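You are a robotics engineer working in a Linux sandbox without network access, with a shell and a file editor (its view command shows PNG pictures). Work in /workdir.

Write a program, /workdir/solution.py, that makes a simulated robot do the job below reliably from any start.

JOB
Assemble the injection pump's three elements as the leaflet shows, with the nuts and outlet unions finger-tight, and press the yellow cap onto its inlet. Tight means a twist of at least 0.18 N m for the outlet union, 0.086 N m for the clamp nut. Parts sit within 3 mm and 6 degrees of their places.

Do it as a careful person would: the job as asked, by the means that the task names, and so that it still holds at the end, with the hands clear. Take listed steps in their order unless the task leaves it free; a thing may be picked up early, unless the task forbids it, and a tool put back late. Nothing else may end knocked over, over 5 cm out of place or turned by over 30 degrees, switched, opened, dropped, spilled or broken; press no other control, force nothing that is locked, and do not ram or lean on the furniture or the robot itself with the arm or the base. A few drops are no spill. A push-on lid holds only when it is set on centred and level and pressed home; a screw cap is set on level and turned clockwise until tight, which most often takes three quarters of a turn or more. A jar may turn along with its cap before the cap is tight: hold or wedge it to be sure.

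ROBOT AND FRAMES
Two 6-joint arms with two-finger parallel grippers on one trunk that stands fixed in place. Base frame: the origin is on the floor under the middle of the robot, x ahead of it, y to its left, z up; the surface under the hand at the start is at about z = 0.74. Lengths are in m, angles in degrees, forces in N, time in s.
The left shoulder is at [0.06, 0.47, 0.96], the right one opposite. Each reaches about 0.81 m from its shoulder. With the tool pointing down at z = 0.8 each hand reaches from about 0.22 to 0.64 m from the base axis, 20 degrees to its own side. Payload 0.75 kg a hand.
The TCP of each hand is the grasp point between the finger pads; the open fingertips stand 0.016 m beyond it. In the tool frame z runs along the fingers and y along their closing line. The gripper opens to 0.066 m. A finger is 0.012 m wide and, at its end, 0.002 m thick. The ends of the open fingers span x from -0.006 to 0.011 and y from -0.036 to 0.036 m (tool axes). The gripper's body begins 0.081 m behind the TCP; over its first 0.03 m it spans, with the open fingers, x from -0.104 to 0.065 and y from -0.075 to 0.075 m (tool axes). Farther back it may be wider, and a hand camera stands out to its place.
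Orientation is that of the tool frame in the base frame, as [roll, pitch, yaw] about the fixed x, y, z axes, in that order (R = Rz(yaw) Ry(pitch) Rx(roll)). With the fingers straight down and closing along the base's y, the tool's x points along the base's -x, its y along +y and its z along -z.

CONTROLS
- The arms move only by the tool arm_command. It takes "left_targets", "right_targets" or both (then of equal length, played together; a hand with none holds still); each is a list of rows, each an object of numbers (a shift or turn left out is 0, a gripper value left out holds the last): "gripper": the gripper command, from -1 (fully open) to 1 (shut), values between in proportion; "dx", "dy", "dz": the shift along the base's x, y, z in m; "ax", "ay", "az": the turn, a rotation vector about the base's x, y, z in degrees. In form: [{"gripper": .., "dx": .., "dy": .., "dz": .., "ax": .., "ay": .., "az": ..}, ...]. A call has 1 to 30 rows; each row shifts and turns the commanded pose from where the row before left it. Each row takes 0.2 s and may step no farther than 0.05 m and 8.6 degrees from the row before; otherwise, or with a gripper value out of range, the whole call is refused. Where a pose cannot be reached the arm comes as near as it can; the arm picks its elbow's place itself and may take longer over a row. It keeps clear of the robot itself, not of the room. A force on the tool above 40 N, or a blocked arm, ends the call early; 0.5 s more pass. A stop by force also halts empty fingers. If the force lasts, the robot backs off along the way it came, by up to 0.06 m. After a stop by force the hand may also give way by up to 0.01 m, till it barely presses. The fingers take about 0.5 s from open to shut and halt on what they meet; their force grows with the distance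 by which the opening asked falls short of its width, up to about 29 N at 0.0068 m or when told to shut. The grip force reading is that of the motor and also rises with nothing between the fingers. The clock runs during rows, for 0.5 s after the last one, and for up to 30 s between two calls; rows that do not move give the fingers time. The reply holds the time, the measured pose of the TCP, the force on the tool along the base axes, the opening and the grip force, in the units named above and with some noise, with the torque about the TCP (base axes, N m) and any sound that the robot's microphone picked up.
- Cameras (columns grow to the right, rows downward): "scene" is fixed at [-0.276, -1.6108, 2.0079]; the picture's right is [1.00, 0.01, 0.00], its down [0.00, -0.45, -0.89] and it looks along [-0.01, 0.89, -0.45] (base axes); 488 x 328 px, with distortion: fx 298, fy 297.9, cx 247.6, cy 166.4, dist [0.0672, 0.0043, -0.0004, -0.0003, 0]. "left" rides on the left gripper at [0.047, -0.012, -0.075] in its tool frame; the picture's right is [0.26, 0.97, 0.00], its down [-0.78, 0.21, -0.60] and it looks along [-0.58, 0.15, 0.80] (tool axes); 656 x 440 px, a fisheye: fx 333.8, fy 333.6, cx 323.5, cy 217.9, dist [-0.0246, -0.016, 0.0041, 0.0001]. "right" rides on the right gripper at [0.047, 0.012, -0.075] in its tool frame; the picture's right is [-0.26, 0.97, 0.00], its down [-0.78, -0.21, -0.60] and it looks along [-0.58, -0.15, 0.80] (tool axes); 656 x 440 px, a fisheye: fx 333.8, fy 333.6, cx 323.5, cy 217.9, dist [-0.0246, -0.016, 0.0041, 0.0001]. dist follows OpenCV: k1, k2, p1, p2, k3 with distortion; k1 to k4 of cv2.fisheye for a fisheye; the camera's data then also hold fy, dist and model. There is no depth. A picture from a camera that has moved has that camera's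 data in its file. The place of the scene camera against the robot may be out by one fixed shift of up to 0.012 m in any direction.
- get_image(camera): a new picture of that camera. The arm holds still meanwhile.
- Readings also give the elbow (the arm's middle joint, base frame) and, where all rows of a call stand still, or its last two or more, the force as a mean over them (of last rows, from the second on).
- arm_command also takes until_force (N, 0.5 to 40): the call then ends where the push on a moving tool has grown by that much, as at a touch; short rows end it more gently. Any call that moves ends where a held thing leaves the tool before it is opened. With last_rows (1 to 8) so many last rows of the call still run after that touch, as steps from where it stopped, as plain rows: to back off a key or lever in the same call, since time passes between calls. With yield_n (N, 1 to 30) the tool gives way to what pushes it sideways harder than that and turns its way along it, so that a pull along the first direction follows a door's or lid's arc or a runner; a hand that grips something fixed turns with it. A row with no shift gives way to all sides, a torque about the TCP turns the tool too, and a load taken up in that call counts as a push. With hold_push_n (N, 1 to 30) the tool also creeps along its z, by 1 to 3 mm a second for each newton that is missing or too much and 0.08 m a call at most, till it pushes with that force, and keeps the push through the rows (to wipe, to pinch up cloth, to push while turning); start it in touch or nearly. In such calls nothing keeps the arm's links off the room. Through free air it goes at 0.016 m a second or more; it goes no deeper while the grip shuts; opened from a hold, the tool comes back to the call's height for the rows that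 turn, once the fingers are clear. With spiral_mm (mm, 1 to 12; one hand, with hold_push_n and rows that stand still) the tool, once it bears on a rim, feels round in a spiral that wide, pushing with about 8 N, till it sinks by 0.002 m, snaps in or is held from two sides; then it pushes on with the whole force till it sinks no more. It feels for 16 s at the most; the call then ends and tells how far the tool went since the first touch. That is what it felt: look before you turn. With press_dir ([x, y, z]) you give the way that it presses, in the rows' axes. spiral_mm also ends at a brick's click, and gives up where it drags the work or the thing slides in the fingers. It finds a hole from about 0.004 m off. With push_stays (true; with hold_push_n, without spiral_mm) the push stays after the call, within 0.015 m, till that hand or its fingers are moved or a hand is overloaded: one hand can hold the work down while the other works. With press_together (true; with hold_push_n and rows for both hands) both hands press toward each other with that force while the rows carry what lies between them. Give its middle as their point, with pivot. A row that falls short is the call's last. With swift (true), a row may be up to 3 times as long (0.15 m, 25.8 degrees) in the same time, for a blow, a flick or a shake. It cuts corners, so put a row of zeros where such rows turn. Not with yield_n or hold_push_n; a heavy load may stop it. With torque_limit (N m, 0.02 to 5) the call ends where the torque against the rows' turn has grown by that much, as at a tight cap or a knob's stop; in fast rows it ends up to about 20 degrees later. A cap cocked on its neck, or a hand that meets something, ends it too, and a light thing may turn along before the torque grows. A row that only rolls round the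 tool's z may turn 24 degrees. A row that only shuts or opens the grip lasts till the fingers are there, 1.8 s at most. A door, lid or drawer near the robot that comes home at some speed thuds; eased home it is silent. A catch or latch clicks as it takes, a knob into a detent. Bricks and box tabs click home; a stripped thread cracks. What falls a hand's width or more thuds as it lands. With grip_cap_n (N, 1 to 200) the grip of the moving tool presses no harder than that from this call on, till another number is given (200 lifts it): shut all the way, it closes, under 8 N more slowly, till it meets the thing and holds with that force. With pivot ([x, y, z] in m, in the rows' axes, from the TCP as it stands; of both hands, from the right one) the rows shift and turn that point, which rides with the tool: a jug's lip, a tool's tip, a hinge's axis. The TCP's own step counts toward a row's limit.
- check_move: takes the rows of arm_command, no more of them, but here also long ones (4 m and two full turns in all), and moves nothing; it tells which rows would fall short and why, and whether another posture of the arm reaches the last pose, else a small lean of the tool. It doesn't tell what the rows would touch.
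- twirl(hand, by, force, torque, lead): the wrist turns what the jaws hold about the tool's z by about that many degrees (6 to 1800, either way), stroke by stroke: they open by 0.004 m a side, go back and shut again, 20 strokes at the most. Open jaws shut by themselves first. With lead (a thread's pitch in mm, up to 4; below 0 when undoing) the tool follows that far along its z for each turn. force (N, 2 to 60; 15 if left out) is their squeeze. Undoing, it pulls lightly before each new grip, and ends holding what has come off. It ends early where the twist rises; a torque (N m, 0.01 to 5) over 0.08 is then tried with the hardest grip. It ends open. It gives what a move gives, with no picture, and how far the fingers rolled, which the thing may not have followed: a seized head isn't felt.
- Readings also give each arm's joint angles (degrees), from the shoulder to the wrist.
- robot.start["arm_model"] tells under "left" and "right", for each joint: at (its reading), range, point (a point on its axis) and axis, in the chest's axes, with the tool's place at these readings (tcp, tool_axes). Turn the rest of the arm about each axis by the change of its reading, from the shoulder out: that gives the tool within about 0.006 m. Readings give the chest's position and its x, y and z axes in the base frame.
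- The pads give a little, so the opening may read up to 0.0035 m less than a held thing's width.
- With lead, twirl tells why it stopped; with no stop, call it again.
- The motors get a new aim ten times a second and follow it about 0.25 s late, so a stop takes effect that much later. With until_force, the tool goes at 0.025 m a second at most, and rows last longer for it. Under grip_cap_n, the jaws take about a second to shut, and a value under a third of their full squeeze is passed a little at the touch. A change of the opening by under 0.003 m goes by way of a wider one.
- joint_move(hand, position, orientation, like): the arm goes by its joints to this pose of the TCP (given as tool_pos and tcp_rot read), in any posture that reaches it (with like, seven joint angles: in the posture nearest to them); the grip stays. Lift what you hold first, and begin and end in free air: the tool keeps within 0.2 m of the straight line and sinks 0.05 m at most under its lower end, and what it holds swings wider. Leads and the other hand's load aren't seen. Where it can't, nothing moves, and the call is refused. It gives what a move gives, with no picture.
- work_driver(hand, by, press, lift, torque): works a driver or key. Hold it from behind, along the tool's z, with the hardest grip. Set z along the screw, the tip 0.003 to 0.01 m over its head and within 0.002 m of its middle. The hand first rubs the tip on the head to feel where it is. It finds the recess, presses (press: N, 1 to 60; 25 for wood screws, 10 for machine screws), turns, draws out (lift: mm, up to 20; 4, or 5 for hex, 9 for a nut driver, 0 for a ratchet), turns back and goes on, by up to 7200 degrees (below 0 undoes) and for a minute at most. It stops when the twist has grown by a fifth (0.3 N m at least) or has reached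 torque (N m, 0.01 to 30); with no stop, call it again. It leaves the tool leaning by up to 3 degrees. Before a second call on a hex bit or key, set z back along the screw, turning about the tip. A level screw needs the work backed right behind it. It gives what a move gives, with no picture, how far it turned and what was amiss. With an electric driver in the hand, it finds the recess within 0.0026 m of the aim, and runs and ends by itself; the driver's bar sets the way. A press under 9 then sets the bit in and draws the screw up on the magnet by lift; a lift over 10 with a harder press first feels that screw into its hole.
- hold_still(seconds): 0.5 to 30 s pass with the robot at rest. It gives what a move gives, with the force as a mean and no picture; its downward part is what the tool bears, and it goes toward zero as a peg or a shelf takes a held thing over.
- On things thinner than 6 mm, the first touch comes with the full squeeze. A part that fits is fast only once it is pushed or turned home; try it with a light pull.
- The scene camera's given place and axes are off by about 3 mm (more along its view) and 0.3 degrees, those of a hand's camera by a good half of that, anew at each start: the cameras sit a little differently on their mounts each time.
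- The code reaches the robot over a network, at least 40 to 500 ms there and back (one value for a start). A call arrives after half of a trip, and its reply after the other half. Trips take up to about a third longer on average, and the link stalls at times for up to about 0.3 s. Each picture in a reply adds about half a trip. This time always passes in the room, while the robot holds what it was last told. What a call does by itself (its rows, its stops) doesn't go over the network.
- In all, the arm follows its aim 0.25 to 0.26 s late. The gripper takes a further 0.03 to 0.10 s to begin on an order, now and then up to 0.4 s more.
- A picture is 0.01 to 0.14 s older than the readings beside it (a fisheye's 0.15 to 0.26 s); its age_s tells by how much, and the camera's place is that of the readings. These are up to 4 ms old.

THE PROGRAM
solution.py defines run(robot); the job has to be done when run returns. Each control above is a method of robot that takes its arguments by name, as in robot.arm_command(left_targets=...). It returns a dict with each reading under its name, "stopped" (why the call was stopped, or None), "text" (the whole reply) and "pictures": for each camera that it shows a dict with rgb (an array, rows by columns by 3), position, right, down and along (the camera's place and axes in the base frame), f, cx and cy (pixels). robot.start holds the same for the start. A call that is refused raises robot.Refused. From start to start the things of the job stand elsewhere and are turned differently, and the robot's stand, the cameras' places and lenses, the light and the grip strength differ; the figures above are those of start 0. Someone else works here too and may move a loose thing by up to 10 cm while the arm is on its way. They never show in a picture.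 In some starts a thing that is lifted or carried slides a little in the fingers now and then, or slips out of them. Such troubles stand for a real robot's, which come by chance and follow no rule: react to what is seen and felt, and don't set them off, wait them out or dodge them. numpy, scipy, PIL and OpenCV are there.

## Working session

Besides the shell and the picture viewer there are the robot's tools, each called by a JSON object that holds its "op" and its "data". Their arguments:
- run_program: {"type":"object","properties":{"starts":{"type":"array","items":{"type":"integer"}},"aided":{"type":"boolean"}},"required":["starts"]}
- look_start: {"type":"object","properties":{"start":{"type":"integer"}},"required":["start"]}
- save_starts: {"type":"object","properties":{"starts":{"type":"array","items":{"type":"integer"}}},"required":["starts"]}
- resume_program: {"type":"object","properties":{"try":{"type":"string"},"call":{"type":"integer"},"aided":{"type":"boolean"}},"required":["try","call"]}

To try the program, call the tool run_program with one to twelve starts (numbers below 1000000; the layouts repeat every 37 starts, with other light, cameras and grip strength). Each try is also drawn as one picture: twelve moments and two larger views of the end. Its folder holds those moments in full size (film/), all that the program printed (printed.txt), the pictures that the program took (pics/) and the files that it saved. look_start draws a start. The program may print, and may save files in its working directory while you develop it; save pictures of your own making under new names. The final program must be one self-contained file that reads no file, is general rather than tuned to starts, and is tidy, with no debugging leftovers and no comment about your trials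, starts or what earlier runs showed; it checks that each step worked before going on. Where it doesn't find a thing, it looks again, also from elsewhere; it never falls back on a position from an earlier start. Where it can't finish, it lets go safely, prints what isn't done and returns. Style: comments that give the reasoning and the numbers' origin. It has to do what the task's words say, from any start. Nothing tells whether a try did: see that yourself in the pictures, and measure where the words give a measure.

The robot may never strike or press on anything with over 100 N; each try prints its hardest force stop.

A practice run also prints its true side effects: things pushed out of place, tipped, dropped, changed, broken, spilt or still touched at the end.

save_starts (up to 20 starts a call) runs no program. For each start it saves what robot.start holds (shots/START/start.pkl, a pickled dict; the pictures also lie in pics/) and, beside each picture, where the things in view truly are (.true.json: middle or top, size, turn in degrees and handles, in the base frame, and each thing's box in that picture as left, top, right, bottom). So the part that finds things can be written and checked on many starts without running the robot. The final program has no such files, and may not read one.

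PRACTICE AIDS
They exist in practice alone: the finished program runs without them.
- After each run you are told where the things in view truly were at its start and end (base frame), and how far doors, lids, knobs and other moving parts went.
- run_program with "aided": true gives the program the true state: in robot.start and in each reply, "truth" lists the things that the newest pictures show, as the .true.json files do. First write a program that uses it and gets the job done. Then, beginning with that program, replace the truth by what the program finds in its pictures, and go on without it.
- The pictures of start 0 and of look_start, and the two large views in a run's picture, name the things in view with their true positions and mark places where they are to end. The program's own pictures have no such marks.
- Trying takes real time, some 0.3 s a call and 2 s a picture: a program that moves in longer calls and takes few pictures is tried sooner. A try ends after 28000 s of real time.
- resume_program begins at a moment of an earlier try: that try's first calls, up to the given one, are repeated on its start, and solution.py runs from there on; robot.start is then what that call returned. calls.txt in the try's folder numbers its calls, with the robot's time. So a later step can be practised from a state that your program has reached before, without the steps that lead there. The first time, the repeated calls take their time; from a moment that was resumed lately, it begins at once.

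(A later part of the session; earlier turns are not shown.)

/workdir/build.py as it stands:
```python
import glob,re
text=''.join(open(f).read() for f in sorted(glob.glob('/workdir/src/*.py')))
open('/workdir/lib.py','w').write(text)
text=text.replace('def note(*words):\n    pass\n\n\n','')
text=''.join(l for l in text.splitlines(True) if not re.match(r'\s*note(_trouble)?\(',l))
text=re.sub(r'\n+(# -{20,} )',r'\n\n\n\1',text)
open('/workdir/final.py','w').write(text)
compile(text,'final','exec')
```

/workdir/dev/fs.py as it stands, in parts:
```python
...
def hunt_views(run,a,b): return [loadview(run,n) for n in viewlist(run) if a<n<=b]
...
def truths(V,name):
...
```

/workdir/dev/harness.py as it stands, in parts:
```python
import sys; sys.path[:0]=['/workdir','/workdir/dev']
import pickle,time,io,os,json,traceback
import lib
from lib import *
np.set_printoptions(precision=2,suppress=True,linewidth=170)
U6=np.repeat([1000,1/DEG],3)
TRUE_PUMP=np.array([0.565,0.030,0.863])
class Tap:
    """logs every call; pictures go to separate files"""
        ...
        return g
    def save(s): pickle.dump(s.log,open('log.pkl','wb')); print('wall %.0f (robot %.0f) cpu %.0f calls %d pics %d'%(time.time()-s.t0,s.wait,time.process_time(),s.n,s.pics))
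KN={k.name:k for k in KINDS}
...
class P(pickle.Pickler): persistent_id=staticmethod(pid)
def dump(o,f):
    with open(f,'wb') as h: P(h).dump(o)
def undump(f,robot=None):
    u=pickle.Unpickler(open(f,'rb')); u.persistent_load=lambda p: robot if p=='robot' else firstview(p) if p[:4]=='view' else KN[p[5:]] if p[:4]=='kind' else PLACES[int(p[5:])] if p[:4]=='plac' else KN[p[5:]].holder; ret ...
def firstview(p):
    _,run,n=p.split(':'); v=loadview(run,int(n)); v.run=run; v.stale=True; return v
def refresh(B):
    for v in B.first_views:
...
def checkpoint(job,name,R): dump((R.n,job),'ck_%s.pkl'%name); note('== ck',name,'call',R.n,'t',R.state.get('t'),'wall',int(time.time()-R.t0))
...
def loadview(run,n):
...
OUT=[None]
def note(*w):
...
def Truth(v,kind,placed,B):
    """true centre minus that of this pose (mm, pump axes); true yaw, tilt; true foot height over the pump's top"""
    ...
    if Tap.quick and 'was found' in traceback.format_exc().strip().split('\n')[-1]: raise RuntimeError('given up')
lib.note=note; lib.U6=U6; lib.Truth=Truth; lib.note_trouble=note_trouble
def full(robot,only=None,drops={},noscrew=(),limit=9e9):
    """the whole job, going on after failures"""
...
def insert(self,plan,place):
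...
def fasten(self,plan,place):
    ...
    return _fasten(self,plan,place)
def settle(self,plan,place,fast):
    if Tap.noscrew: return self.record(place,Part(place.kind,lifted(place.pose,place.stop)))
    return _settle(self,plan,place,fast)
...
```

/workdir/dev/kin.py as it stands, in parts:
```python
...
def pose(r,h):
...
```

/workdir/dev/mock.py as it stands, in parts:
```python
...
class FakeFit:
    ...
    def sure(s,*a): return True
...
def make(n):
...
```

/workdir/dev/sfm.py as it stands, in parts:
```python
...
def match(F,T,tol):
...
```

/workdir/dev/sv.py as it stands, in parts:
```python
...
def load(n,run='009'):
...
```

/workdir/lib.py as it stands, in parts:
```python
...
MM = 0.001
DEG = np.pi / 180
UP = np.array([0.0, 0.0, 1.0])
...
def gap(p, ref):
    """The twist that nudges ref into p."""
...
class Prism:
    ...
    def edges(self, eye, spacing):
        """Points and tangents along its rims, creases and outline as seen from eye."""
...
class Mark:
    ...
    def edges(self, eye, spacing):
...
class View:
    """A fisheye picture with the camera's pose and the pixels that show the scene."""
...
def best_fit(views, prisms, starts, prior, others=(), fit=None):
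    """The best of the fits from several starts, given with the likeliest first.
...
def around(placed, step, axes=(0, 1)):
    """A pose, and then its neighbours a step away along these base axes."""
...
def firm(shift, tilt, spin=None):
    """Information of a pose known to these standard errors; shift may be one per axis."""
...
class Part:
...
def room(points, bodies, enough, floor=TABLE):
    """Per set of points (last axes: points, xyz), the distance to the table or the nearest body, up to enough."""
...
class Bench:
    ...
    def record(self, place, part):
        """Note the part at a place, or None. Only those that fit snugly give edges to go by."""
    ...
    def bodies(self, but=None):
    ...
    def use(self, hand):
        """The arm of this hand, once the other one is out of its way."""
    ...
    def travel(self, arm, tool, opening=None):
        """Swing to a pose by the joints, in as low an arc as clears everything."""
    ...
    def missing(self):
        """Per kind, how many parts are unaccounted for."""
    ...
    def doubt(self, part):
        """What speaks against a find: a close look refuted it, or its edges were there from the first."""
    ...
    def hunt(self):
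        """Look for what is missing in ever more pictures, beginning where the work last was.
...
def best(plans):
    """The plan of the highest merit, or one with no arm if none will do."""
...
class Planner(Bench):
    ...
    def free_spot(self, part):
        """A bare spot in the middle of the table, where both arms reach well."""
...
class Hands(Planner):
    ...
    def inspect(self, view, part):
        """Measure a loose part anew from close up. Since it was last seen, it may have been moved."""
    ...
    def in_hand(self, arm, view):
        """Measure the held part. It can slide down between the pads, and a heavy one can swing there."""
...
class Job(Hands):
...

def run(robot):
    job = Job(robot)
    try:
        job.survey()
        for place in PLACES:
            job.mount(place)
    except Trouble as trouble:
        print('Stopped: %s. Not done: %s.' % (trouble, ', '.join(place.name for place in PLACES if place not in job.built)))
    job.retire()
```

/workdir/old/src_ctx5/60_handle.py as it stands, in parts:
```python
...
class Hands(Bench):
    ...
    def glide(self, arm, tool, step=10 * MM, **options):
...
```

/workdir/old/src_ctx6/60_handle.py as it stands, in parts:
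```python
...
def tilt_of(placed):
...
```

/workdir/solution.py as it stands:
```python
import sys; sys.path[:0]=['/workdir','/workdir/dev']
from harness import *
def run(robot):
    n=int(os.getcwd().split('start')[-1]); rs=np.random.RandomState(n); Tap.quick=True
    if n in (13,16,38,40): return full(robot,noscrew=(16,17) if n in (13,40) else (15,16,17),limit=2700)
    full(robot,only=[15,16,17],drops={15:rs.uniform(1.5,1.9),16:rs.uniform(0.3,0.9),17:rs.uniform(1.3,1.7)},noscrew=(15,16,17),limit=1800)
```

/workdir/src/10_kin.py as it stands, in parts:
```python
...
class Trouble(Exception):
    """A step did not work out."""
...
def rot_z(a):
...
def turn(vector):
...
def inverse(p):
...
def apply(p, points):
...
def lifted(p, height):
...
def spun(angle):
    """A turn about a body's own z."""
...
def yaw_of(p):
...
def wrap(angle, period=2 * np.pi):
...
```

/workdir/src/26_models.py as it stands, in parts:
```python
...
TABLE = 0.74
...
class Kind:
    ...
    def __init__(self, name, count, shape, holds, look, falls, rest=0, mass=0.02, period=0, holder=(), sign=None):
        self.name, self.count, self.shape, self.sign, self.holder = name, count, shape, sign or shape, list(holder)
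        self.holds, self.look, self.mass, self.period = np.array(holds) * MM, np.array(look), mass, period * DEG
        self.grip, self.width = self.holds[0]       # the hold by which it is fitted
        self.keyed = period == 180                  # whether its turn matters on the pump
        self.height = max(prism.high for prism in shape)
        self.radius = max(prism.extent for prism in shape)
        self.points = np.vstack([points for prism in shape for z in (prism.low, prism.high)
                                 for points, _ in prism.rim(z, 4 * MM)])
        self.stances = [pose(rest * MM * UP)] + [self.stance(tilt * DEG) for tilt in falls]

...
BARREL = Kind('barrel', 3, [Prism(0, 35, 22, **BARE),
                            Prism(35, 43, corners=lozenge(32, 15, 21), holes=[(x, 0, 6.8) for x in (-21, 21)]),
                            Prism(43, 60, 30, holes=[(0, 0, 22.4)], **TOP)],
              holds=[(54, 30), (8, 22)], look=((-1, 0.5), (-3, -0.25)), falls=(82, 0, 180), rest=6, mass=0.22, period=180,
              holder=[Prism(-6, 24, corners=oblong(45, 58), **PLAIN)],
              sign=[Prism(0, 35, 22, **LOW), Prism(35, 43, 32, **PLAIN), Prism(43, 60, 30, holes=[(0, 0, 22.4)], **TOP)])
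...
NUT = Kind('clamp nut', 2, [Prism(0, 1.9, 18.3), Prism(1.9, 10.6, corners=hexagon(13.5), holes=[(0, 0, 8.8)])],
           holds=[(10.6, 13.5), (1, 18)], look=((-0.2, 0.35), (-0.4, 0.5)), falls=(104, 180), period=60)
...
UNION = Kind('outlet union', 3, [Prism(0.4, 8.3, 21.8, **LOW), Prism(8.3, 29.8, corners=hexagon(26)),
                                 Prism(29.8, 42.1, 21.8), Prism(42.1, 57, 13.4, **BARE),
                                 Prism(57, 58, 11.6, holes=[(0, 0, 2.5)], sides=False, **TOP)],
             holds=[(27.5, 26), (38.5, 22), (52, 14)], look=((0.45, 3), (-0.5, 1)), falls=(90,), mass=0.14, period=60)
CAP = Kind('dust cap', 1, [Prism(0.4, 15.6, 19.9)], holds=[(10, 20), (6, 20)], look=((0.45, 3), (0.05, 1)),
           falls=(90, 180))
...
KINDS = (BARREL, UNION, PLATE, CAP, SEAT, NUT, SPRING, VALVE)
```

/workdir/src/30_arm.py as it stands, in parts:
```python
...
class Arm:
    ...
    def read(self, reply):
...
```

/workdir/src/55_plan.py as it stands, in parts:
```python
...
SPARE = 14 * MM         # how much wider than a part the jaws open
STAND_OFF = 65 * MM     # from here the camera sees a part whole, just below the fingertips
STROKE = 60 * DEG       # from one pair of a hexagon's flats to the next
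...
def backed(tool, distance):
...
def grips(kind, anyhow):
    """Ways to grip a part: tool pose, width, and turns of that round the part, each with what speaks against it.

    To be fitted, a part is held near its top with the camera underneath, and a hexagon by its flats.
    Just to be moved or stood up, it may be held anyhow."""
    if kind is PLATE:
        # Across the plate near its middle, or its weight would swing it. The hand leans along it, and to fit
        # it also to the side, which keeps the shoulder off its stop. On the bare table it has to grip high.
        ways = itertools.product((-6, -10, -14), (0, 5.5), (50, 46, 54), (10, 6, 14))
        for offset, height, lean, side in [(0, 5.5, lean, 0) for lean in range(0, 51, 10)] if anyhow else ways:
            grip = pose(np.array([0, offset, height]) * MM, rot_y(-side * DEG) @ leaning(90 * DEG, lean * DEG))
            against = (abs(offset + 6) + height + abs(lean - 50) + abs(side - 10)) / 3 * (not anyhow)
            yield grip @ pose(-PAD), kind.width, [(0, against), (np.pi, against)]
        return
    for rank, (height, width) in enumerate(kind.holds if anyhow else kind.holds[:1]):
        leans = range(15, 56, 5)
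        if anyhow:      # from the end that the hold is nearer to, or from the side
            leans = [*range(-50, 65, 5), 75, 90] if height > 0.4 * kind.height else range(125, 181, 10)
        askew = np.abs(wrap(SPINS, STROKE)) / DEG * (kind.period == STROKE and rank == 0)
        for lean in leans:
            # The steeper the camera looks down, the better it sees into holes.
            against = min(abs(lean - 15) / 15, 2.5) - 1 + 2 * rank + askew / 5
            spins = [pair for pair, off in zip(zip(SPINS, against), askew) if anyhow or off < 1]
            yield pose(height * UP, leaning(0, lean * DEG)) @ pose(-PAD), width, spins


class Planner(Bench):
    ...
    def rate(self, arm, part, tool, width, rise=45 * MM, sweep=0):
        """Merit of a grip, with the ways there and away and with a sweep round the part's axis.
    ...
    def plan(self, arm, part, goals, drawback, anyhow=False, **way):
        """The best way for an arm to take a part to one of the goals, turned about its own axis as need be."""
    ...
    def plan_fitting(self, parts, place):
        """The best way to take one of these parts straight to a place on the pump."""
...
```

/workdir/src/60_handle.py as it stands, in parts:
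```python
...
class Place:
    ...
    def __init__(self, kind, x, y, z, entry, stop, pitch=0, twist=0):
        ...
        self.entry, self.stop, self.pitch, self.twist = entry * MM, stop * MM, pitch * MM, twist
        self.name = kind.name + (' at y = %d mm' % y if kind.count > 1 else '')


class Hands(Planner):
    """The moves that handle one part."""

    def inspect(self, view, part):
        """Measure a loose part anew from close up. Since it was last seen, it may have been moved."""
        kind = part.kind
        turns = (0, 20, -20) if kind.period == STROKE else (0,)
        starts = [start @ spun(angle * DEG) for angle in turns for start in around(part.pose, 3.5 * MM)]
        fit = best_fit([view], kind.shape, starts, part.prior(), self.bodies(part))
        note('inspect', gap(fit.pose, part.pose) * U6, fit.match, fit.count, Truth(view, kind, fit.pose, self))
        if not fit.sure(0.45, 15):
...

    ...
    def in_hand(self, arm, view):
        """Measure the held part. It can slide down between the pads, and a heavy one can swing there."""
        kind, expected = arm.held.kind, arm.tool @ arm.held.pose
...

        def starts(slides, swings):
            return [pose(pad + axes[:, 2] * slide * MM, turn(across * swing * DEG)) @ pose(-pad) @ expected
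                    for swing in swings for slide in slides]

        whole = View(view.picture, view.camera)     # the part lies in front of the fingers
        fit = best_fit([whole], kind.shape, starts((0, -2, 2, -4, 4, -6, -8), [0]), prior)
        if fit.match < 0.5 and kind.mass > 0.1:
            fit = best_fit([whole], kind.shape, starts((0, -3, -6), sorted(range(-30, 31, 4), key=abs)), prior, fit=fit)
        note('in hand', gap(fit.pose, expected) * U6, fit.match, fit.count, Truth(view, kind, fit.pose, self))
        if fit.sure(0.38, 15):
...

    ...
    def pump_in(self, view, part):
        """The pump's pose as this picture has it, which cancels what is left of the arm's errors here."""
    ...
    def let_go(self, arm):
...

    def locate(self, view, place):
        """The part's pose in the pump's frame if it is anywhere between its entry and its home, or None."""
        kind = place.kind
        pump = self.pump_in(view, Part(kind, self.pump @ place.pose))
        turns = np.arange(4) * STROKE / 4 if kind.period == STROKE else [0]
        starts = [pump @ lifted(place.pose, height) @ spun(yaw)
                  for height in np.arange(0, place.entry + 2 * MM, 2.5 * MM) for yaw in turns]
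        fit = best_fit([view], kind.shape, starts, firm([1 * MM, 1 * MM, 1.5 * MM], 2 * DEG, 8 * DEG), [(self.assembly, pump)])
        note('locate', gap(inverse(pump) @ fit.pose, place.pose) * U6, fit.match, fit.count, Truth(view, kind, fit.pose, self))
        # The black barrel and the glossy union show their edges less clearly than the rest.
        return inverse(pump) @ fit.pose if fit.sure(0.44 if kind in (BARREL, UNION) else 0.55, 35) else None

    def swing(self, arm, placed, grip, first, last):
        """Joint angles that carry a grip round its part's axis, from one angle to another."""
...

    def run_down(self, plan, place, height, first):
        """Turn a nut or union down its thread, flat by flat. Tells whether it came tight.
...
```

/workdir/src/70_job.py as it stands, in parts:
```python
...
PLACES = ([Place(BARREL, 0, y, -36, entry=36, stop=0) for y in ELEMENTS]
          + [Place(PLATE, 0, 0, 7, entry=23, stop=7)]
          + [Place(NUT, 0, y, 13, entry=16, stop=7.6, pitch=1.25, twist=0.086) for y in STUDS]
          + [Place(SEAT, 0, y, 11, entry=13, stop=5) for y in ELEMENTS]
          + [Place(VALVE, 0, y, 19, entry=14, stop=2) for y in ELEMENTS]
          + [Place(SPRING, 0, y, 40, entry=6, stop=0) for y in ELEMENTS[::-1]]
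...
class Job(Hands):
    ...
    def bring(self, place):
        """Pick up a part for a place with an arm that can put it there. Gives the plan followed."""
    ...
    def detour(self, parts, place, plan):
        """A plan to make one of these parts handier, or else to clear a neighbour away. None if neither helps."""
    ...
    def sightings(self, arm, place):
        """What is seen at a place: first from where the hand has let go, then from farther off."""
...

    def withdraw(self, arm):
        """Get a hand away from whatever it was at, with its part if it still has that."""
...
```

```bash
cd /workdir; cat > dev/t65.py <<'E'
import glob,re,collections,sys,numpy as np
np.set_printoptions(precision=2,suppress=True,linewidth=170)
D=collections.defaultdict(list)
for g in sys.argv[1:]:
  for f in glob.glob('/workdir/runs/%s_*/notes.txt'%g):
    kind=None; loc=[]
    for l in open(f):
        m=re.match(r'\d+ fetch \w+ ([a-z ]+) ',l)
        if m: kind=m[1]; lying=float(l.split()[-2])>10
        m=re.match(r'\d+ (inspect|in hand|locate|pump|watched) \[(.*?)\] ([\d.]+) (\d+)',l)
        if m and kind:
            v=np.array(m[2].split(),float)
            if m[1]=='locate': loc.append((float(m[3]),int(m[4]),np.linalg.norm(v[:3]),abs(v[5])))
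            elif not lying: D[m[1],kind].append((float(m[3]),int(m[4]),np.linalg.norm(v[:3]),abs(v[5])))
        if '== ck' in l and loc: D['locate-best',kind].append(max(loc,key=lambda x:x[0]*(x[1]>=35))); D['locate-n',kind].append((len(loc),0,0,0)); loc=[]
for k in sorted(D):
    a=np.array(D[k])
    if k[0]=='locate-n': print(k,np.bincount(a[:,0].astype(int))); continue
    print('%-12s %-16s n%3d'%(*k,len(a)),'match',np.sort(a[:,0])[:5],'med %.2f'%np.median(a[:,0]),'count',np.sort(a[:,1])[:2],'shift',np.sort(a[:,2])[-3:],'yaw',np.sort(a[:,3])[-2:])
E
python3 dev/t65.py 039 040 042; cd dev; cat > t66.py <<'E'
from fs import *
V=hunt_views('042_start3',334,412); print([(t['centre'],t.get('tilt'),t['foot_top_z']) for t in truths(V,'union')])
n,B=undump('/workdir/runs/042_start38/ck_trouble789.pkl',None)
p=[p for p in B.loose if p.kind is UNION][0]; print(p.pose, B.free_spot(p), [(q.kind.name,q.middle) for q in B.loose],B.misses)
E
python3 t66.py
```

```text
in hand      barrel           n179 match [0.51 0.51 0.52 0.52 0.52] med 0.62 count [316. 317.] shift [5.86 6.18 7.04] yaw [3.9 3.9]
in hand      clamp nut        n 87 match [0.55 0.6  0.61 0.61 0.61] med 0.68 count [210. 211.] shift [2.47 2.79 3.22] yaw [1.3 1.6]
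in hand      clamp plate      n 25 match [0.57 0.6  0.61 0.62 0.63] med 0.67 count [833. 835.] shift [1.68 2.07 2.2 ] yaw [0.3 0.5]
in hand      delivery spring  n 54 match [0.5  0.52 0.52 0.53 0.54] med 0.66 count [119. 119.] shift [2.14 2.29 2.32] yaw [0.3 0.5]
in hand      delivery valve   n 61 match [0.37 0.44 0.48 0.49 0.51] med 0.60 count [116. 117.] shift [2.51 2.64 2.86] yaw [0.2 0.4]
in hand      dust cap         n 14 match [0.59 0.62 0.62 0.63 0.65] med 0.67 count [123. 123.] shift [0.95 1.16 1.42] yaw [0.2 0.3]
in hand      outlet union     n173 match [0.28 0.31 0.49 0.51 0.52] med 0.62 count [341. 343.] shift [5.32 8.05 8.08] yaw [1.1 1.2]
in hand      valve seat       n 64 match [0.56 0.57 0.57 0.6  0.62] med 0.76 count [217. 220.] shift [1.88 1.91 3.03] yaw [0.1 0.2]
inspect      barrel           n100 match [0.59 0.59 0.59 0.6  0.6 ] med 0.69 count [214. 219.] shift [2.85 3.57 4.4 ] yaw [1.7 5.5]
inspect      clamp nut        n 39 match [0.46 0.59 0.6  0.6  0.6 ] med 0.73 count [128. 132.] shift [2.88 2.92 3.63] yaw [6.  7.1]
inspect      clamp plate      n 14 match [0.55 0.57 0.59 0.6  0.61] med 0.64 count [628. 703.] shift [1.89 1.9  2.11] yaw [0.2 0.3]
inspect      delivery spring  n 27 match [0.67 0.68 0.71 0.72 0.72] med 0.76 count [75. 75.] shift [2.17 2.25 2.38] yaw [0. 0.]
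inspect      delivery valve   n 31 match [0.51 0.54 0.58 0.58 0.59] med 0.67 count [56. 56.] shift [2.19 2.28 2.42] yaw [0. 0.]
inspect      dust cap         n  7 match [0.8  0.82 0.83 0.84 0.84] med 0.84 count [81. 82.] shift [0.88 0.99 1.15] yaw [0. 0.]
inspect      outlet union     n104 match [0.12 0.2  0.47 0.51 0.52] med 0.66 count [224. 226.] shift [3.93 6.09 6.47] yaw [ 3.6 16.8]
inspect      valve seat       n 34 match [0.01 0.59 0.65 0.66 0.67] med 0.78 count [140. 142.] shift [1.73 1.75 3.44] yaw [0. 0.]
locate-best  barrel           n 72 match [0.5  0.53 0.54 0.55 0.56] med 0.65 count [178. 179.] shift [1.16 1.41 1.85] yaw [2.  2.3]
locate-best  clamp nut        n 19 match [0.54 0.55 0.55 0.55 0.6 ] med 0.67 count [91. 92.] shift [ 1.12  1.28 10.73] yaw [14.3 34. ]
locate-best  clamp plate      n 11 match [0.77 0.77 0.78 0.79 0.79] med 0.80 count [409. 416.] shift [0.75 0.78 1.16] yaw [0.3 0.5]
locate-best  delivery spring  n 27 match [0.7  0.72 0.73 0.73 0.74] med 0.77 count [71. 71.] shift [1.12 1.16 1.31] yaw [0.  0.1]
locate-best  delivery valve   n 28 match [0.65 0.66 0.66 0.67 0.68] med 0.71 count [40. 53.] shift [0.64 0.64 0.81] yaw [0.1 0.1]
locate-best  dust cap         n  7 match [0.75 0.76 0.77 0.8  0.82] med 0.80 count [82. 82.] shift [0.64 0.66 1.12] yaw [0. 0.]
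locate-best  outlet union     n  6 match [0.62 0.64 0.64 0.66 0.7 ] med 0.65 count [213. 217.] shift [0.47 0.51 1.04] yaw [ 4.2 16.1]
locate-best  valve seat       n 32 match [0.69 0.71 0.72 0.73 0.76] med 0.84 count [73. 73.] shift [0.55 0.58 0.61] yaw [0. 0.]
('locate-n', 'barrel') [ 0 72]
('locate-n', 'clamp nut') [ 0 13  2  3  0  0  1]
('locate-n', 'clamp plate') [ 0 11]
('locate-n', 'delivery spring') [ 0 27]
('locate-n', 'delivery valve') [ 0 27  0  1]
('locate-n', 'dust cap') [0 7]
('locate-n', 'outlet union') [0 6]
('locate-n', 'valve seat') [ 0 32]
pump         barrel           n157 match [0.38 0.53 0.54 0.55 0.56] med 0.70 count [257. 266.] shift [2.42 2.63 3.37] yaw [0.2 0.2]
pump         clamp nut        n 74 match [0.54 0.55 0.57 0.58 0.58] med 0.65 count [338. 339.] shift [2.84 2.84 2.84] yaw [0.2 0.2]
pump         clamp plate      n 24 match [0.56 0.57 0.58 0.58 0.58] med 0.62 count [681. 723.] shift [2.16 2.3  2.6 ] yaw [0.1 0.1]
pump         delivery spring  n 54 match [0.51 0.53 0.56 0.56 0.56] med 0.60 count [318. 399.] shift [1.95 1.97 2.3 ] yaw [0.2 0.2]
pump         delivery valve   n 62 match [0.36 0.39 0.39 0.45 0.53] med 0.62 count [457. 563.] shift [1.98 2.1  2.24] yaw [0.1 0.2]
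pump         dust cap         n 14 match [0.59 0.6  0.6  0.6  0.61] med 0.61 count [211. 214.] shift [1.61 1.68 2.03] yaw [0.1 0.1]
pump         outlet union     n 64 match [0.53 0.55 0.56 0.57 0.57] med 0.65 count [ 85. 100.] shift [2.12 2.63 3.92] yaw [0.2 0.2]
pump         valve seat       n 64 match [0.49 0.52 0.52 0.53 0.55] med 0.60 count [398. 405.] shift [1.75 1.76 1.96] yaw [0.1 0.1]
watched      barrel           n  9 match [0.5  0.51 0.53 0.56 0.58] med 0.58 count [447. 467.] shift [0.85 0.88 1.4 ] yaw [0.4 0.4]
watched      clamp nut        n  8 match [0.61 0.61 0.61 0.61 0.62] med 0.61 count [245. 250.] shift [0.58 0.78 0.84] yaw [0.1 0.2]
watched      clamp plate      n 12 match [0.71 0.75 0.77 0.78 0.79] med 0.80 count [398. 400.] shift [2.34 2.42 2.6 ] yaw [0.2 0.4]
[([0.351, 0.095, 0.769], 180, [0.74, 0.798]), ([0.565, -0.02, 0.881], 0, [0.852, 0.91]), ([0.551, 0.045, 0.875], 90, [0.855, 0.895])]
[[ 0.04 -0.    1.    0.4 ]
 [ 0.52 -0.85 -0.02 -0.03]
 [ 0.85  0.52 -0.03  0.75]
 [ 0.    0.    0.    1.  ]] [0.38 0.02 0.74] [('outlet union', array([ 0.43, -0.03,  0.75])), ('dust cap', array([0.55, 0.45, 0.75]))] []
```

```bash
cd /workdir/dev; cat t60.py; grep -h -B3 -A3 -E "in hand .* 0\.(28|31) " ../runs/04[02]*/notes.txt | cut -c1-150;  grep -h -B1 -A6 -E "in hand .* 0\.37 11" ../runs/0{39,42}*/notes.txt | cut -c1-150
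```

```text
from mock import *
def case(n,K,xy,yaw,st,took=1):
    R,B=make(n); B.hunt=lambda *a:None; harness.OUT[0]=open('/tmp/mock%d.txt'%n,'w')
    ps=[p for p in B.loose if p.kind is K]
    for p in ps: B.loose.remove(p)
    S=K.stances[st]; part=Part(K,pose(np.r_[xy,TABLE]+B.pump[:3,3]*[1,1,0]-TRUE_PUMP*[1,1,0],rot_z(yaw*DEG))@pose(Part(K,S).middle*(UP-1))@S); B.loose.append(part)
    place=[p for p in PLACES if p.kind is K][0]; t=time.time()
    print(K.name,xy,part.pose[:3,2],end=' '); pl=B.plan_fitting([part],place); sh=B.plan_shift(part)
    print('fit %.1f shift %.1f'%(pl.merit,sh.merit),sh.arm and (sh.arm.hand,'goal tilt %.0f'%(tilt_of(sh.goal)/DEG),'pick rate %.1f'%B.rate(sh.arm,part,part.pose@sh.grip,sh.width),'tool',(part.pose@sh.grip)[:3,2]),'%.0fs'%(time.time()-t),flush=True)
if sys.argv[1]=='0':
    case(2,BARREL,(0.673,0.21),95,1); case(4,BARREL,(0.731,0.174),105,1); case(6,BARREL,(0.598,0.339),-20,3); case(2,BARREL,(0.755,-0.308),253,1); case(2,BARREL,(0.711,0.327),0,1); case(2,BARREL,(0.711,0.327),180,1)
else:
    for yaw in (0,90,180,270): case(1,UNION,(0.58,-0.24),yaw,1)
    for yaw in (0,90,180,270): case(1,BARREL,(0.44,0.05),yaw,1)
231 hone [0.5 1.9 0.1 0.1 -0.1 0.2]
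232 hone [0.2 1.1 -0.6 0.0 0.2 0.2]
234 closed 25.40 [-0.7 -1.1 0.6 -0.1 -0.2 -0.1]
237 in hand [-0.5 -2.6 -7.6 -0.9 0.8 -0.5] 0.31 395 T[-0.2 -1.2 -5.5] y-159 t1 z-98
237 carried [378.9 380.8 390.0 413.5 434.3 440.1 439.9 21.3 19.8 4.4 -16.9 -22.2 -21.1 -21.6 778.4 782.6 783.9 785.9 791.1 788.7 785.0]
239 carried [438.3 429.8 421.4 418.5 421.6 430.1 439.9 -23.2 -36.5 -54.7 -63.6 -54.7 -36.6 -21.6 785.9 793.6 821.2 866.3 912.5 941.6 950.2]
240 carried [442.0 450.7 479.2 513.5 529.7 554.8 564.6 -21.5 -19.4 -14.1 -10.9 -10.7 -12.3 -13.6 948.6 949.4 951.4 952.2 952.0 950.9 950.2]
244 in hand [-2.4 -1.8 -7.5 -0.5 1.3 -0.9] 0.28 376 T[-1.2 -0.7 -7.1] y160 t1 z54
244 pump [0.3 0.3 0.8 0.0 -0.1 0.0] 0.77 370
244 hone [-0.8 -1.1 -5.8 -0.2 0.3 0.0]
245 hone [0.1 -0.1 -0.9 0.1 -0.2 0.0]
```

```bash
cd /workdir; python3 - <<'E'
def sub(f,a,b):
    s=open(f).read(); assert s.count(a)==1,(f,a,s.count(a)); open(f,'w').write(s.replace(a,b))
sub('src/26_models.py',"holds=[(27.5, 26), (38.5, 22), (52, 14)], look=((0.45, 3), (-0.5, 1)), falls=(90,), mass=0.14, period=60)",
"holds=[(27.5, 26), (38.5, 22), (52, 14), (14, 26)], look=((0.45, 3), (-0.5, 1)), falls=(90, 180),\n             mass=0.14, period=60)")
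sub('src/55_plan.py',"leans = [*range(-50, 65, 5), 75, 90] if","leans = [-90, -70, *range(-50, 65, 5), 75, 90] if")
sub('src/55_plan.py',"(kind.period == STROKE and rank == 0)","(kind.period == STROKE and width == kind.width)")
sub('src/26_models.py','''        self.height = max(prism.high for prism in shape)
''','''        self.height = max(prism.high for prism in shape)
        # Turns from which to start fits, so that one is near enough. A long plate's turn is never in doubt.
        self.turns = wrap(np.arange(0, period * (self.height > 8 * MM) or 1, 20), period or 1) * DEG
''')
sub('src/60_handle.py','''        turns = (0, 20, -20) if kind.period == STROKE else (0,)
        starts = [start @ spun(angle * DEG) for angle in turns for start in around(part.pose, 3.5 * MM)]
''','''        starts = [start @ spun(angle) for angle in kind.turns for start in around(part.pose, 3.5 * MM)]
''')
sub('src/60_handle.py','''        def starts(slides, swings):
            return [pose(pad + axes[:, 2] * slide * MM, turn(across * swing * DEG)) @ pose(-pad) @ expected
                    for swing in swings for slide in slides]

        whole = View(view.picture, view.camera)     # the part lies in front of the fingers
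        fit = best_fit([whole], kind.shape, starts((0, -2, 2, -4, 4, -6, -8), [0]), prior)
        if fit.match < 0.5 and kind.mass > 0.1:
            fit = best_fit([whole], kind.shape, starts((0, -3, -6), sorted(range(-30, 31, 4), key=abs)), prior, fit=fit)
''','''        def starts(slides, swings=(0,), spins=(0,)):
            return [pose(pad + axes[:, 2] * slide * MM, turn(across * swing * DEG)) @ pose(-pad) @ expected @ spun(spin)
                    for spin in spins for swing in swings for slide in slides]

        whole = View(view.picture, view.camera)     # the part lies in front of the fingers
        fit = best_fit([whole], kind.shape, starts((0, -2, 2, -4, 4, -6, -8)), prior)
        if fit.match < 0.5 and kind.mass > 0.1:
            wider = (starts(range(-10, -24, -2)) + starts((0, -3), spins=kind.turns[1:])
                     + starts((0, -3, -6), swings=sorted(range(-30, 31, 4), key=abs)))
            fit = best_fit([whole], kind.shape, wider, prior, fit=fit)
''')
sub('src/60_handle.py','''It can slide down between the pads, and a heavy one can swing there."""''','''It can slide down between the pads; a heavy one can do so far, and swing."""''')
s=open('src/60_handle.py').read(); a=s.index('    def locate('); b=s.index('    def swing(')
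s=s[:a]+'''    def locate(self, view, place):
        """The best fit of the part anywhere between its entry and its home, with its pose in the pump's frame."""
        kind = place.kind
        pump = self.pump_in(view, Part(kind, self.pump @ place.pose))
        starts = [pump @ lifted(place.pose, height) @ spun(yaw) for height in np.arange(0, place.entry + 2 * MM, 2.5 * MM)
                  for yaw in kind.turns if height < 10 * MM or not (yaw and kind.keyed)]
        fit = best_fit([view], kind.shape, starts, firm([1 * MM, 1 * MM, 1.5 * MM], 2 * DEG, 8 * DEG),
                       [(self.assembly, pump)])
        note('locate', gap(inverse(pump) @ fit.pose, place.pose) * U6, fit.match, fit.count, Truth(view, kind, fit.pose, self))
        fit.pose = inverse(pump) @ fit.pose
        return fit

'''+s[b:]
s=s.replace('''if kind.count > 1 else '')
''','''if kind.count > 1 else '')

    def is_home(self, placed):
        """Whether a part with this pose is well within the 3 mm and 6 degrees that the task allows."""
        return (np.linalg.norm(placed[:3, 3] - self.pose[:3, 3]) < 2.8 * MM and tilt_of(placed) < 5 * DEG
                and abs(wrap(yaw_of(placed), np.pi)) * self.kind.keyed < 5 * DEG)
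''')
open('src/60_handle.py','w').write(s)
s=open('src/70_job.py').read(); a=s.index('    def settle('); b=s.index('    def withdraw(')
s=s[:a]+'''    def examine(self, arm, place, fast):
        """The pose of the part at a place, or None if it is not there."""
        kind, fits = place.kind, []
        # The black barrel and the glossy union show faint edges. What came tight or snapped on was also felt.
        clear = 0.44 if kind in (BARREL, UNION) or fast and kind in (NUT, CAP) else 0.55
        for fit in self.sightings(arm, place):
            if fit.sure(clear, 35) and (not fast or place.is_home(fit.pose)):
                return fit.pose
            fits += [fit] * fit.sure(0.38, 35)
        fit = max(fits, key=lambda fit: fit.match, default=None)
        if fit and fit.match < clear:
            # So faint a likeness counts only if the part is nowhere on the table.
            self.hunt()
            if kind not in self.missing():
                return None
            print('%s: seen only faintly' % place.name)
        return fit.pose if fit else None

    def settle(self, plan, place, fast):
        """See that the part at a place is home. One on its thread is turned on; any other is loose again."""
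        kind = place.kind
        for _ in range(3):
            seen = self.examine(self.use(plan.arm.hand), place, fast)
            if seen is None:
                self.begun = None
                raise Trouble('the %s is not in its place' % kind.name)
            if fast and place.is_home(seen):
                return self.record(place, Part(kind, place.pose @ spun(yaw_of(seen) * (not kind.keyed))))
            height = seen[2, 3] - place.pose[2, 3]
            if not place.pitch or height > place.stop + 3 * MM:
                self.loose.append(Part(kind, self.pump @ pose(seen[:3, 3], rot_z(yaw_of(seen)))))
                raise Trouble('the %s does not sit right' % kind.name)
            arm, height = self.use(plan.arm.hand), np.clip(height, 0, place.stop)
            tool = lifted(plan.goal, height) @ plan.grip
            self.travel(arm, backed(tool, STAND_OFF), kind.width + SPARE)
            arm.glide(tool, 7 * MM)
            first = wrap(yaw_of(inverse(plan.goal) @ self.pump @ seen), STROKE)
            fast = self.run_down(plan, place, height - 1 * MM, first)       # the height seen may be 1 mm out
            self.let_go(arm)
        raise Trouble('the %s does not come tight' % kind.name)

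    def attempt(self, place):
        fast = not place.pitch and place.kind is not CAP
        if not (self.begun and place.kind in self.missing()):
            self.insert(self.bring(place), place)
            fast = self.fasten(self.begun, place)
        self.settle(self.begun, place, fast)

'''+s[b:]
open('src/70_job.py','w').write(s)
E
python3 build.py; cd dev; python3 -c "
from harness import *
for k in KINDS: print(k.name,k.turns/DEG)"
cat > t60.py <<'E'
from mock import *
def case(n,K,xy,yaw,st):
    R,B=make(n); B.hunt=lambda *a:None; harness.OUT[0]=open('/tmp/mock%d.txt'%n,'w')
    place=[p for p in PLACES if p.kind is K][-1]
    for p in PLACES[:PLACES.index(place)+1]:
        c=[q for q in B.loose if q.kind is p.kind]
        if c: B.loose.remove(c[0])
        if p is not place: B.record(p,Part(p.kind,p.pose))
    S=K.stances[st]; part=Part(K,pose(np.r_[xy,TABLE]+B.pump[:3,3]*[1,1,0]-TRUE_PUMP*[1,1,0],rot_z(yaw*DEG))@pose(Part(K,S).middle*(UP-1))@S)
    if room(apply(part.pose,K.points),B.bodies(),0.01,0)<0: return
    B.loose.append(part); t=time.time()
    print(K.name,xy,part.pose[:3,2],end=' ')
    for step in range(4):
        pl=B.plan_fitting([part],place); sh=B.detour([part],place,pl) if pl.merit<2 else None
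        if not sh: print('FIT %.1f'%pl.merit if pl.arm else 'NONE',end=' '); break
        print('[%s %.1f pick %.1f w%.0f ->%.0f]'%(sh.arm.hand[0],sh.merit,B.rate(sh.arm,part,part.pose@sh.grip,sh.width),sh.width*1000,tilt_of(sh.goal)/DEG),end=' '); part.pose=sh.goal
        if part.stands and K is UNION: print('UP',end=' '); break
    print('%.0fs'%(time.time()-t),flush=True)
rs=np.random.RandomState(int(sys.argv[2]))
for k in range(int(sys.argv[3])):
    if sys.argv[1]=='u': case(1,UNION,np.array([rs.uniform(0.3,0.62),rs.uniform(-0.42,0.15)]).round(3),rs.uniform(0,360),1 if k else 2)
    else: case(1,BARREL,np.array([rs.uniform(0.3,0.62),rs.uniform(-0.08,0.42)]).round(3),rs.uniform(0,360),1 if k else 3)
E
(timeout 560 python3 t60.py u 0 26 > /tmp/a.txt & timeout 560 python3 t60.py b 0 30 > /tmp/b.txt; wait); cat /tmp/a.txt /tmp/b.txt
```

```text
barrel [  0.  20.  40.  60.  80. -80. -60. -40. -20.]
outlet union [  0.  20. -20.]
clamp plate [0.]
dust cap [0.]
valve seat [0.]
clamp nut [  0.  20. -20.]
delivery spring [0.]
delivery valve [0.]
outlet union [ 0.47 -0.18] [-0.79  0.61  0.  ] [r 5.9 pick 6.0 w22 ->0] UP 5s
outlet union [0.44 0.09] [-0.23 -0.97  0.  ] [l 6.2 pick 6.3 w22 ->0] UP 4s
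outlet union [0.42 0.03] [-0.18  0.98  0.  ] [l 5.8 pick 7.2 w22 ->0] UP 5s
outlet union [ 0.33 -0.41] [-0.87 -0.5   0.  ] [r 0.0 pick 1.7 w22 ->0] UP 4s
outlet union [ 0.56 -0.16] [-0.98 -0.19  0.  ] [r 1.9 pick 4.7 w14 ->0] UP 4s
outlet union [ 0.34 -0.06] [ 0.78 -0.62  0.  ] [r 5.9 pick 6.0 w22 ->0] UP 5s
outlet union [0.39 0.02] [0.27 0.96 0.  ] [l 5.9 pick 6.0 w22 ->0] UP 5s
outlet union [ 0.48 -0.41] [-0.67  0.74  0.  ] [r 5.9 pick 6.0 w22 ->0] UP 5s
outlet union [ 0.52 -0.21] [0.39 0.92 0.  ] [r -7.9 pick 6.0 w22 ->90] [l -0.0 pick 1.6 w22 ->0] UP 9s
outlet union [ 0.52 -0.39] [-0.87  0.5   0.  ] [r 5.9 pick 6.0 w22 ->0] UP 5s
outlet union [ 0.52 -0.3 ] [ 0.72 -0.69  0.  ] [r 6.4 pick 6.4 w22 ->0] UP 5s
outlet union [ 0.4  -0.21] [-0.43  0.9   0.  ] [r 6.1 pick 6.1 w22 ->0] UP 5s
outlet union [0.44 0.14] [ 0.6 -0.8  0. ] [l -4.5 pick 6.1 w26 ->90] [l -1.8 pick 0.3 w22 ->0] UP 11s
outlet union [ 0.37 -0.33] [-0.82  0.57  0.  ] [r 5.2 pick 5.5 w26 ->0] UP 6s
outlet union [ 0.38 -0.15] [ 1.   -0.04  0.  ] [r 6.9 pick 6.9 w22 ->0] UP 6s
outlet union [ 0.35 -0.36] [-0.83  0.56  0.  ] [r 4.7 pick 5.5 w22 ->0] UP 6s
outlet union [ 0.34 -0.31] [0.73 0.68 0.  ] [r 7.7 pick 7.7 w22 ->0] UP 6s
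outlet union [ 0.56 -0.36] [-0.85 -0.52  0.  ] [r 5.9 pick 7.5 w22 ->0] UP 6s
outlet union [0.33 0.14] [0.2  0.98 0.  ] [l 5.9 pick 6.0 w22 ->0] UP 7s
outlet union [ 0.31 -0.26] [ 0.69 -0.73  0.  ] [r 5.9 pick 6.0 w22 ->0] UP 5s
barrel [0.44 0.37] [-0.22 -0.96  0.14] FIT 8.5 0s
barrel [0.42 0.32] [-0.18  0.97  0.14] FIT 8.5 0s
barrel [ 0.33 -0.07] [-0.86 -0.49  0.14] [r 2.2 pick 3.5 w30 ->0] FIT 11.1 3s
barrel [0.55 0.35] [-0.13 -0.98  0.14] [l 6.9 pick 6.0 w30 ->0] FIT 11.6 2s
barrel [0.34 0.24] [ 0.78 -0.62  0.14] [l 9.6 pick 7.6 w30 ->0] FIT 11.6 2s
barrel [0.39 0.31] [0.27 0.95 0.14] FIT 8.5 0s
barrel [0.4 0.1] [-0.42  0.9   0.14] FIT 8.5 0s
barrel [0.44 0.41] [ 0.59 -0.79  0.14] FIT 9.1 0s
barrel [0.37 0.  ] [-0.81  0.57  0.14] [l 6.9 pick 6.2 w30 ->0] FIT 11.6 2s
barrel [0.38 0.15] [ 0.99 -0.03  0.14] [l -2.1 pick -1.7 w30 ->0] FIT 11.6 2s
barrel [ 0.35 -0.03] [-0.82  0.55  0.14] [l 6.5 pick 5.3 w30 ->0] FIT 11.6 2s
barrel [0.34 0.02] [0.73 0.67 0.14] FIT 7.7 0s
barrel [0.33 0.41] [0.19 0.97 0.14] FIT 8.5 0s
barrel [0.31 0.06] [ 0.68 -0.72  0.14] [r 8.6 pick 6.0 w30 ->0] FIT 11.6 2s
barrel [ 0.4  -0.02] [0.9  0.41 0.14] [l -4.6 pick 6.1 w30 ->82] [l 7.6 pick 6.4 w30 ->0] FIT 11.6 4s
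barrel [ 0.43 -0.05] [-0.93  0.35  0.14] FIT 7.1 0s
barrel [0.33 0.21] [-0.43 -0.89  0.14] FIT 7.8 0s
```

```bash
cd /workdir/dev; grep -l -E "in hand .* 0\.(28|31) " ../runs/04[02]*/notes.txt; cat > t67.py <<'E'
from fs import *
import glob
def setup(run,ck,n):
    _,B=undump(f'/workdir/runs/{run}/ck_{ck}.pkl',None); v=loadview(run,n); a=B.arms[v.hand]; a.q=v.q; a.held=v.held; a.width=v.width; return B,a,v
t=time.time()
B,a,v=setup('042_start38','trouble143',162); B.loose=v.world[1]; p=[p for p in B.loose if p.kind is BARREL][0]; B.inspect(v,p); print(time.time()-t)
for n in (172,179): B,a,v=setup('042_start38','trouble143',n); B.in_hand(a,v); print(time.time()-t)
B,a,v=setup('042_start38','trouble143',191); f=B.locate(v,PLACES[2]); print(PLACES[2].is_home(f.pose),time.time()-t)
run=sys.argv[1]
for n in (237,244): B,a,v=setup(run,'survey',n); B.in_hand(a,v)
E
python3 t67.py $(basename $(dirname $(grep -l -E "in hand .* 0\.(28|31) " ../runs/04[02]*/notes.txt)))
```

```text
../runs/042_start6/notes.txt
 inspect [2.6 0.3 1.6 -18.0 -37.0 7.5] 0.66 274 T[-2.5 -2.8 -0.3] y128 t82 z-135
4.868037700653076
 in hand [0.4 -0.9 -0.6 -20.8 -37.6 5.8] 0.61 424 T[-1.4 -2.0 -0.9] y121 t80 z-101
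7.395129203796387
 in hand [1.1 -0.4 0.7 -2.3 -1.7 43.6] 0.59 424 T[0.7 0.3 -0.4] y134 t2 z4
9.753129005432129
 pump [-0.3 0.2 1.2 -0.1 0.1 0.1] 0.66 753
 locate [0.1 0.3 0.3 0.5 0.0 41.7] 0.66 192 T[0.2 -0.2 -0.4] y132 t0 z-35
False 11.626320838928223
 in hand [-0.7 -3.4 -13.3 -1.2 1.0 -0.5] 0.56 387 T[0.0 -0.6 0.2] y-159 t1 z-98
 in hand [-2.8 -1.9 -13.3 0.0 1.0 -0.2] 0.53 386 T[-0.6 -0.3 -1.3] y160 t1 z54
```

```bash
cd /workdir; sed -i "s/print('wall %.0f (robot %.0f) cpu %.0f calls %d pics %d'%(time.time()-s.t0,s.wait,time.process_time(),s.n,s.pics))/print('wall %.0f (robot %.0f) cpu %.0f calls %d pics %d MB %d'%(time.time()-s.t0,s.wait,time.process_time(),s.n,s.pics,__import__('resource').getrusage(0).ru_maxrss\/1000))/" dev/harness.py; cat > onefile.py <<'E'
# library + logging harness in one file
import sys,re
h=open('/workdir/dev/harness.py').read()
h=h.replace("import sys; sys.path[:0]=['/workdir','/workdir/dev']\n","").replace("import lib\nfrom lib import *\n","").replace("lib.note=note; lib.U6=U6; lib.Truth=Truth; lib.note_trouble=note_trouble\n","")
h=h.replace("def dump(o,f):\n","def dump(o,f):\n    import sys,types\n    if 'lib' not in sys.modules:\n        m=sys.modules['lib']=types.ModuleType('lib')\n        for k,c in list(globals().items()):\n            if isinstance(c,type) and c.__module__ in (__name__,'builtins') and k in 'Prism Mark View Fit Kind Arm Calibration Part Bench Planner Hands Job Place Plan'.split(): c.__module__='lib'; setattr(m,k,c)\n")
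open('/workdir/solution.py','w').write(open('/workdir/lib.py').read()+'\n\n'+h+'\ndef run(robot):\n    '+sys.argv[1]+'\n')
E
python3 build.py; python3 onefile.py "full(robot)"; mkdir -p /tmp/tt && cd /tmp/tt && python3 - <<'E'
import importlib.util,pickle
sp=importlib.util.spec_from_file_location('solution','/workdir/solution.py'); m=importlib.util.module_from_spec(sp); sp.loader.exec_module(m)
class Z: start=pickle.load(open('/workdir/shots/0/start.pkl','rb')); Refused=Exception
R=m.Tap(Z); J=m.Job(R); J.begun=m.best([]); J.loose.append(m.Part(m.NUT,m.pose())); m.checkpoint(J,'x',R)
E
cd /workdir/dev; python3 -c "
from harness import *
print(undump('/tmp/tt/ck_x.pkl')[1].loose)"
```

```text
0 == ck x call 0 t 0.00 wall 0
[<lib.Part object at 0x7f3d2a194ad0>]
```

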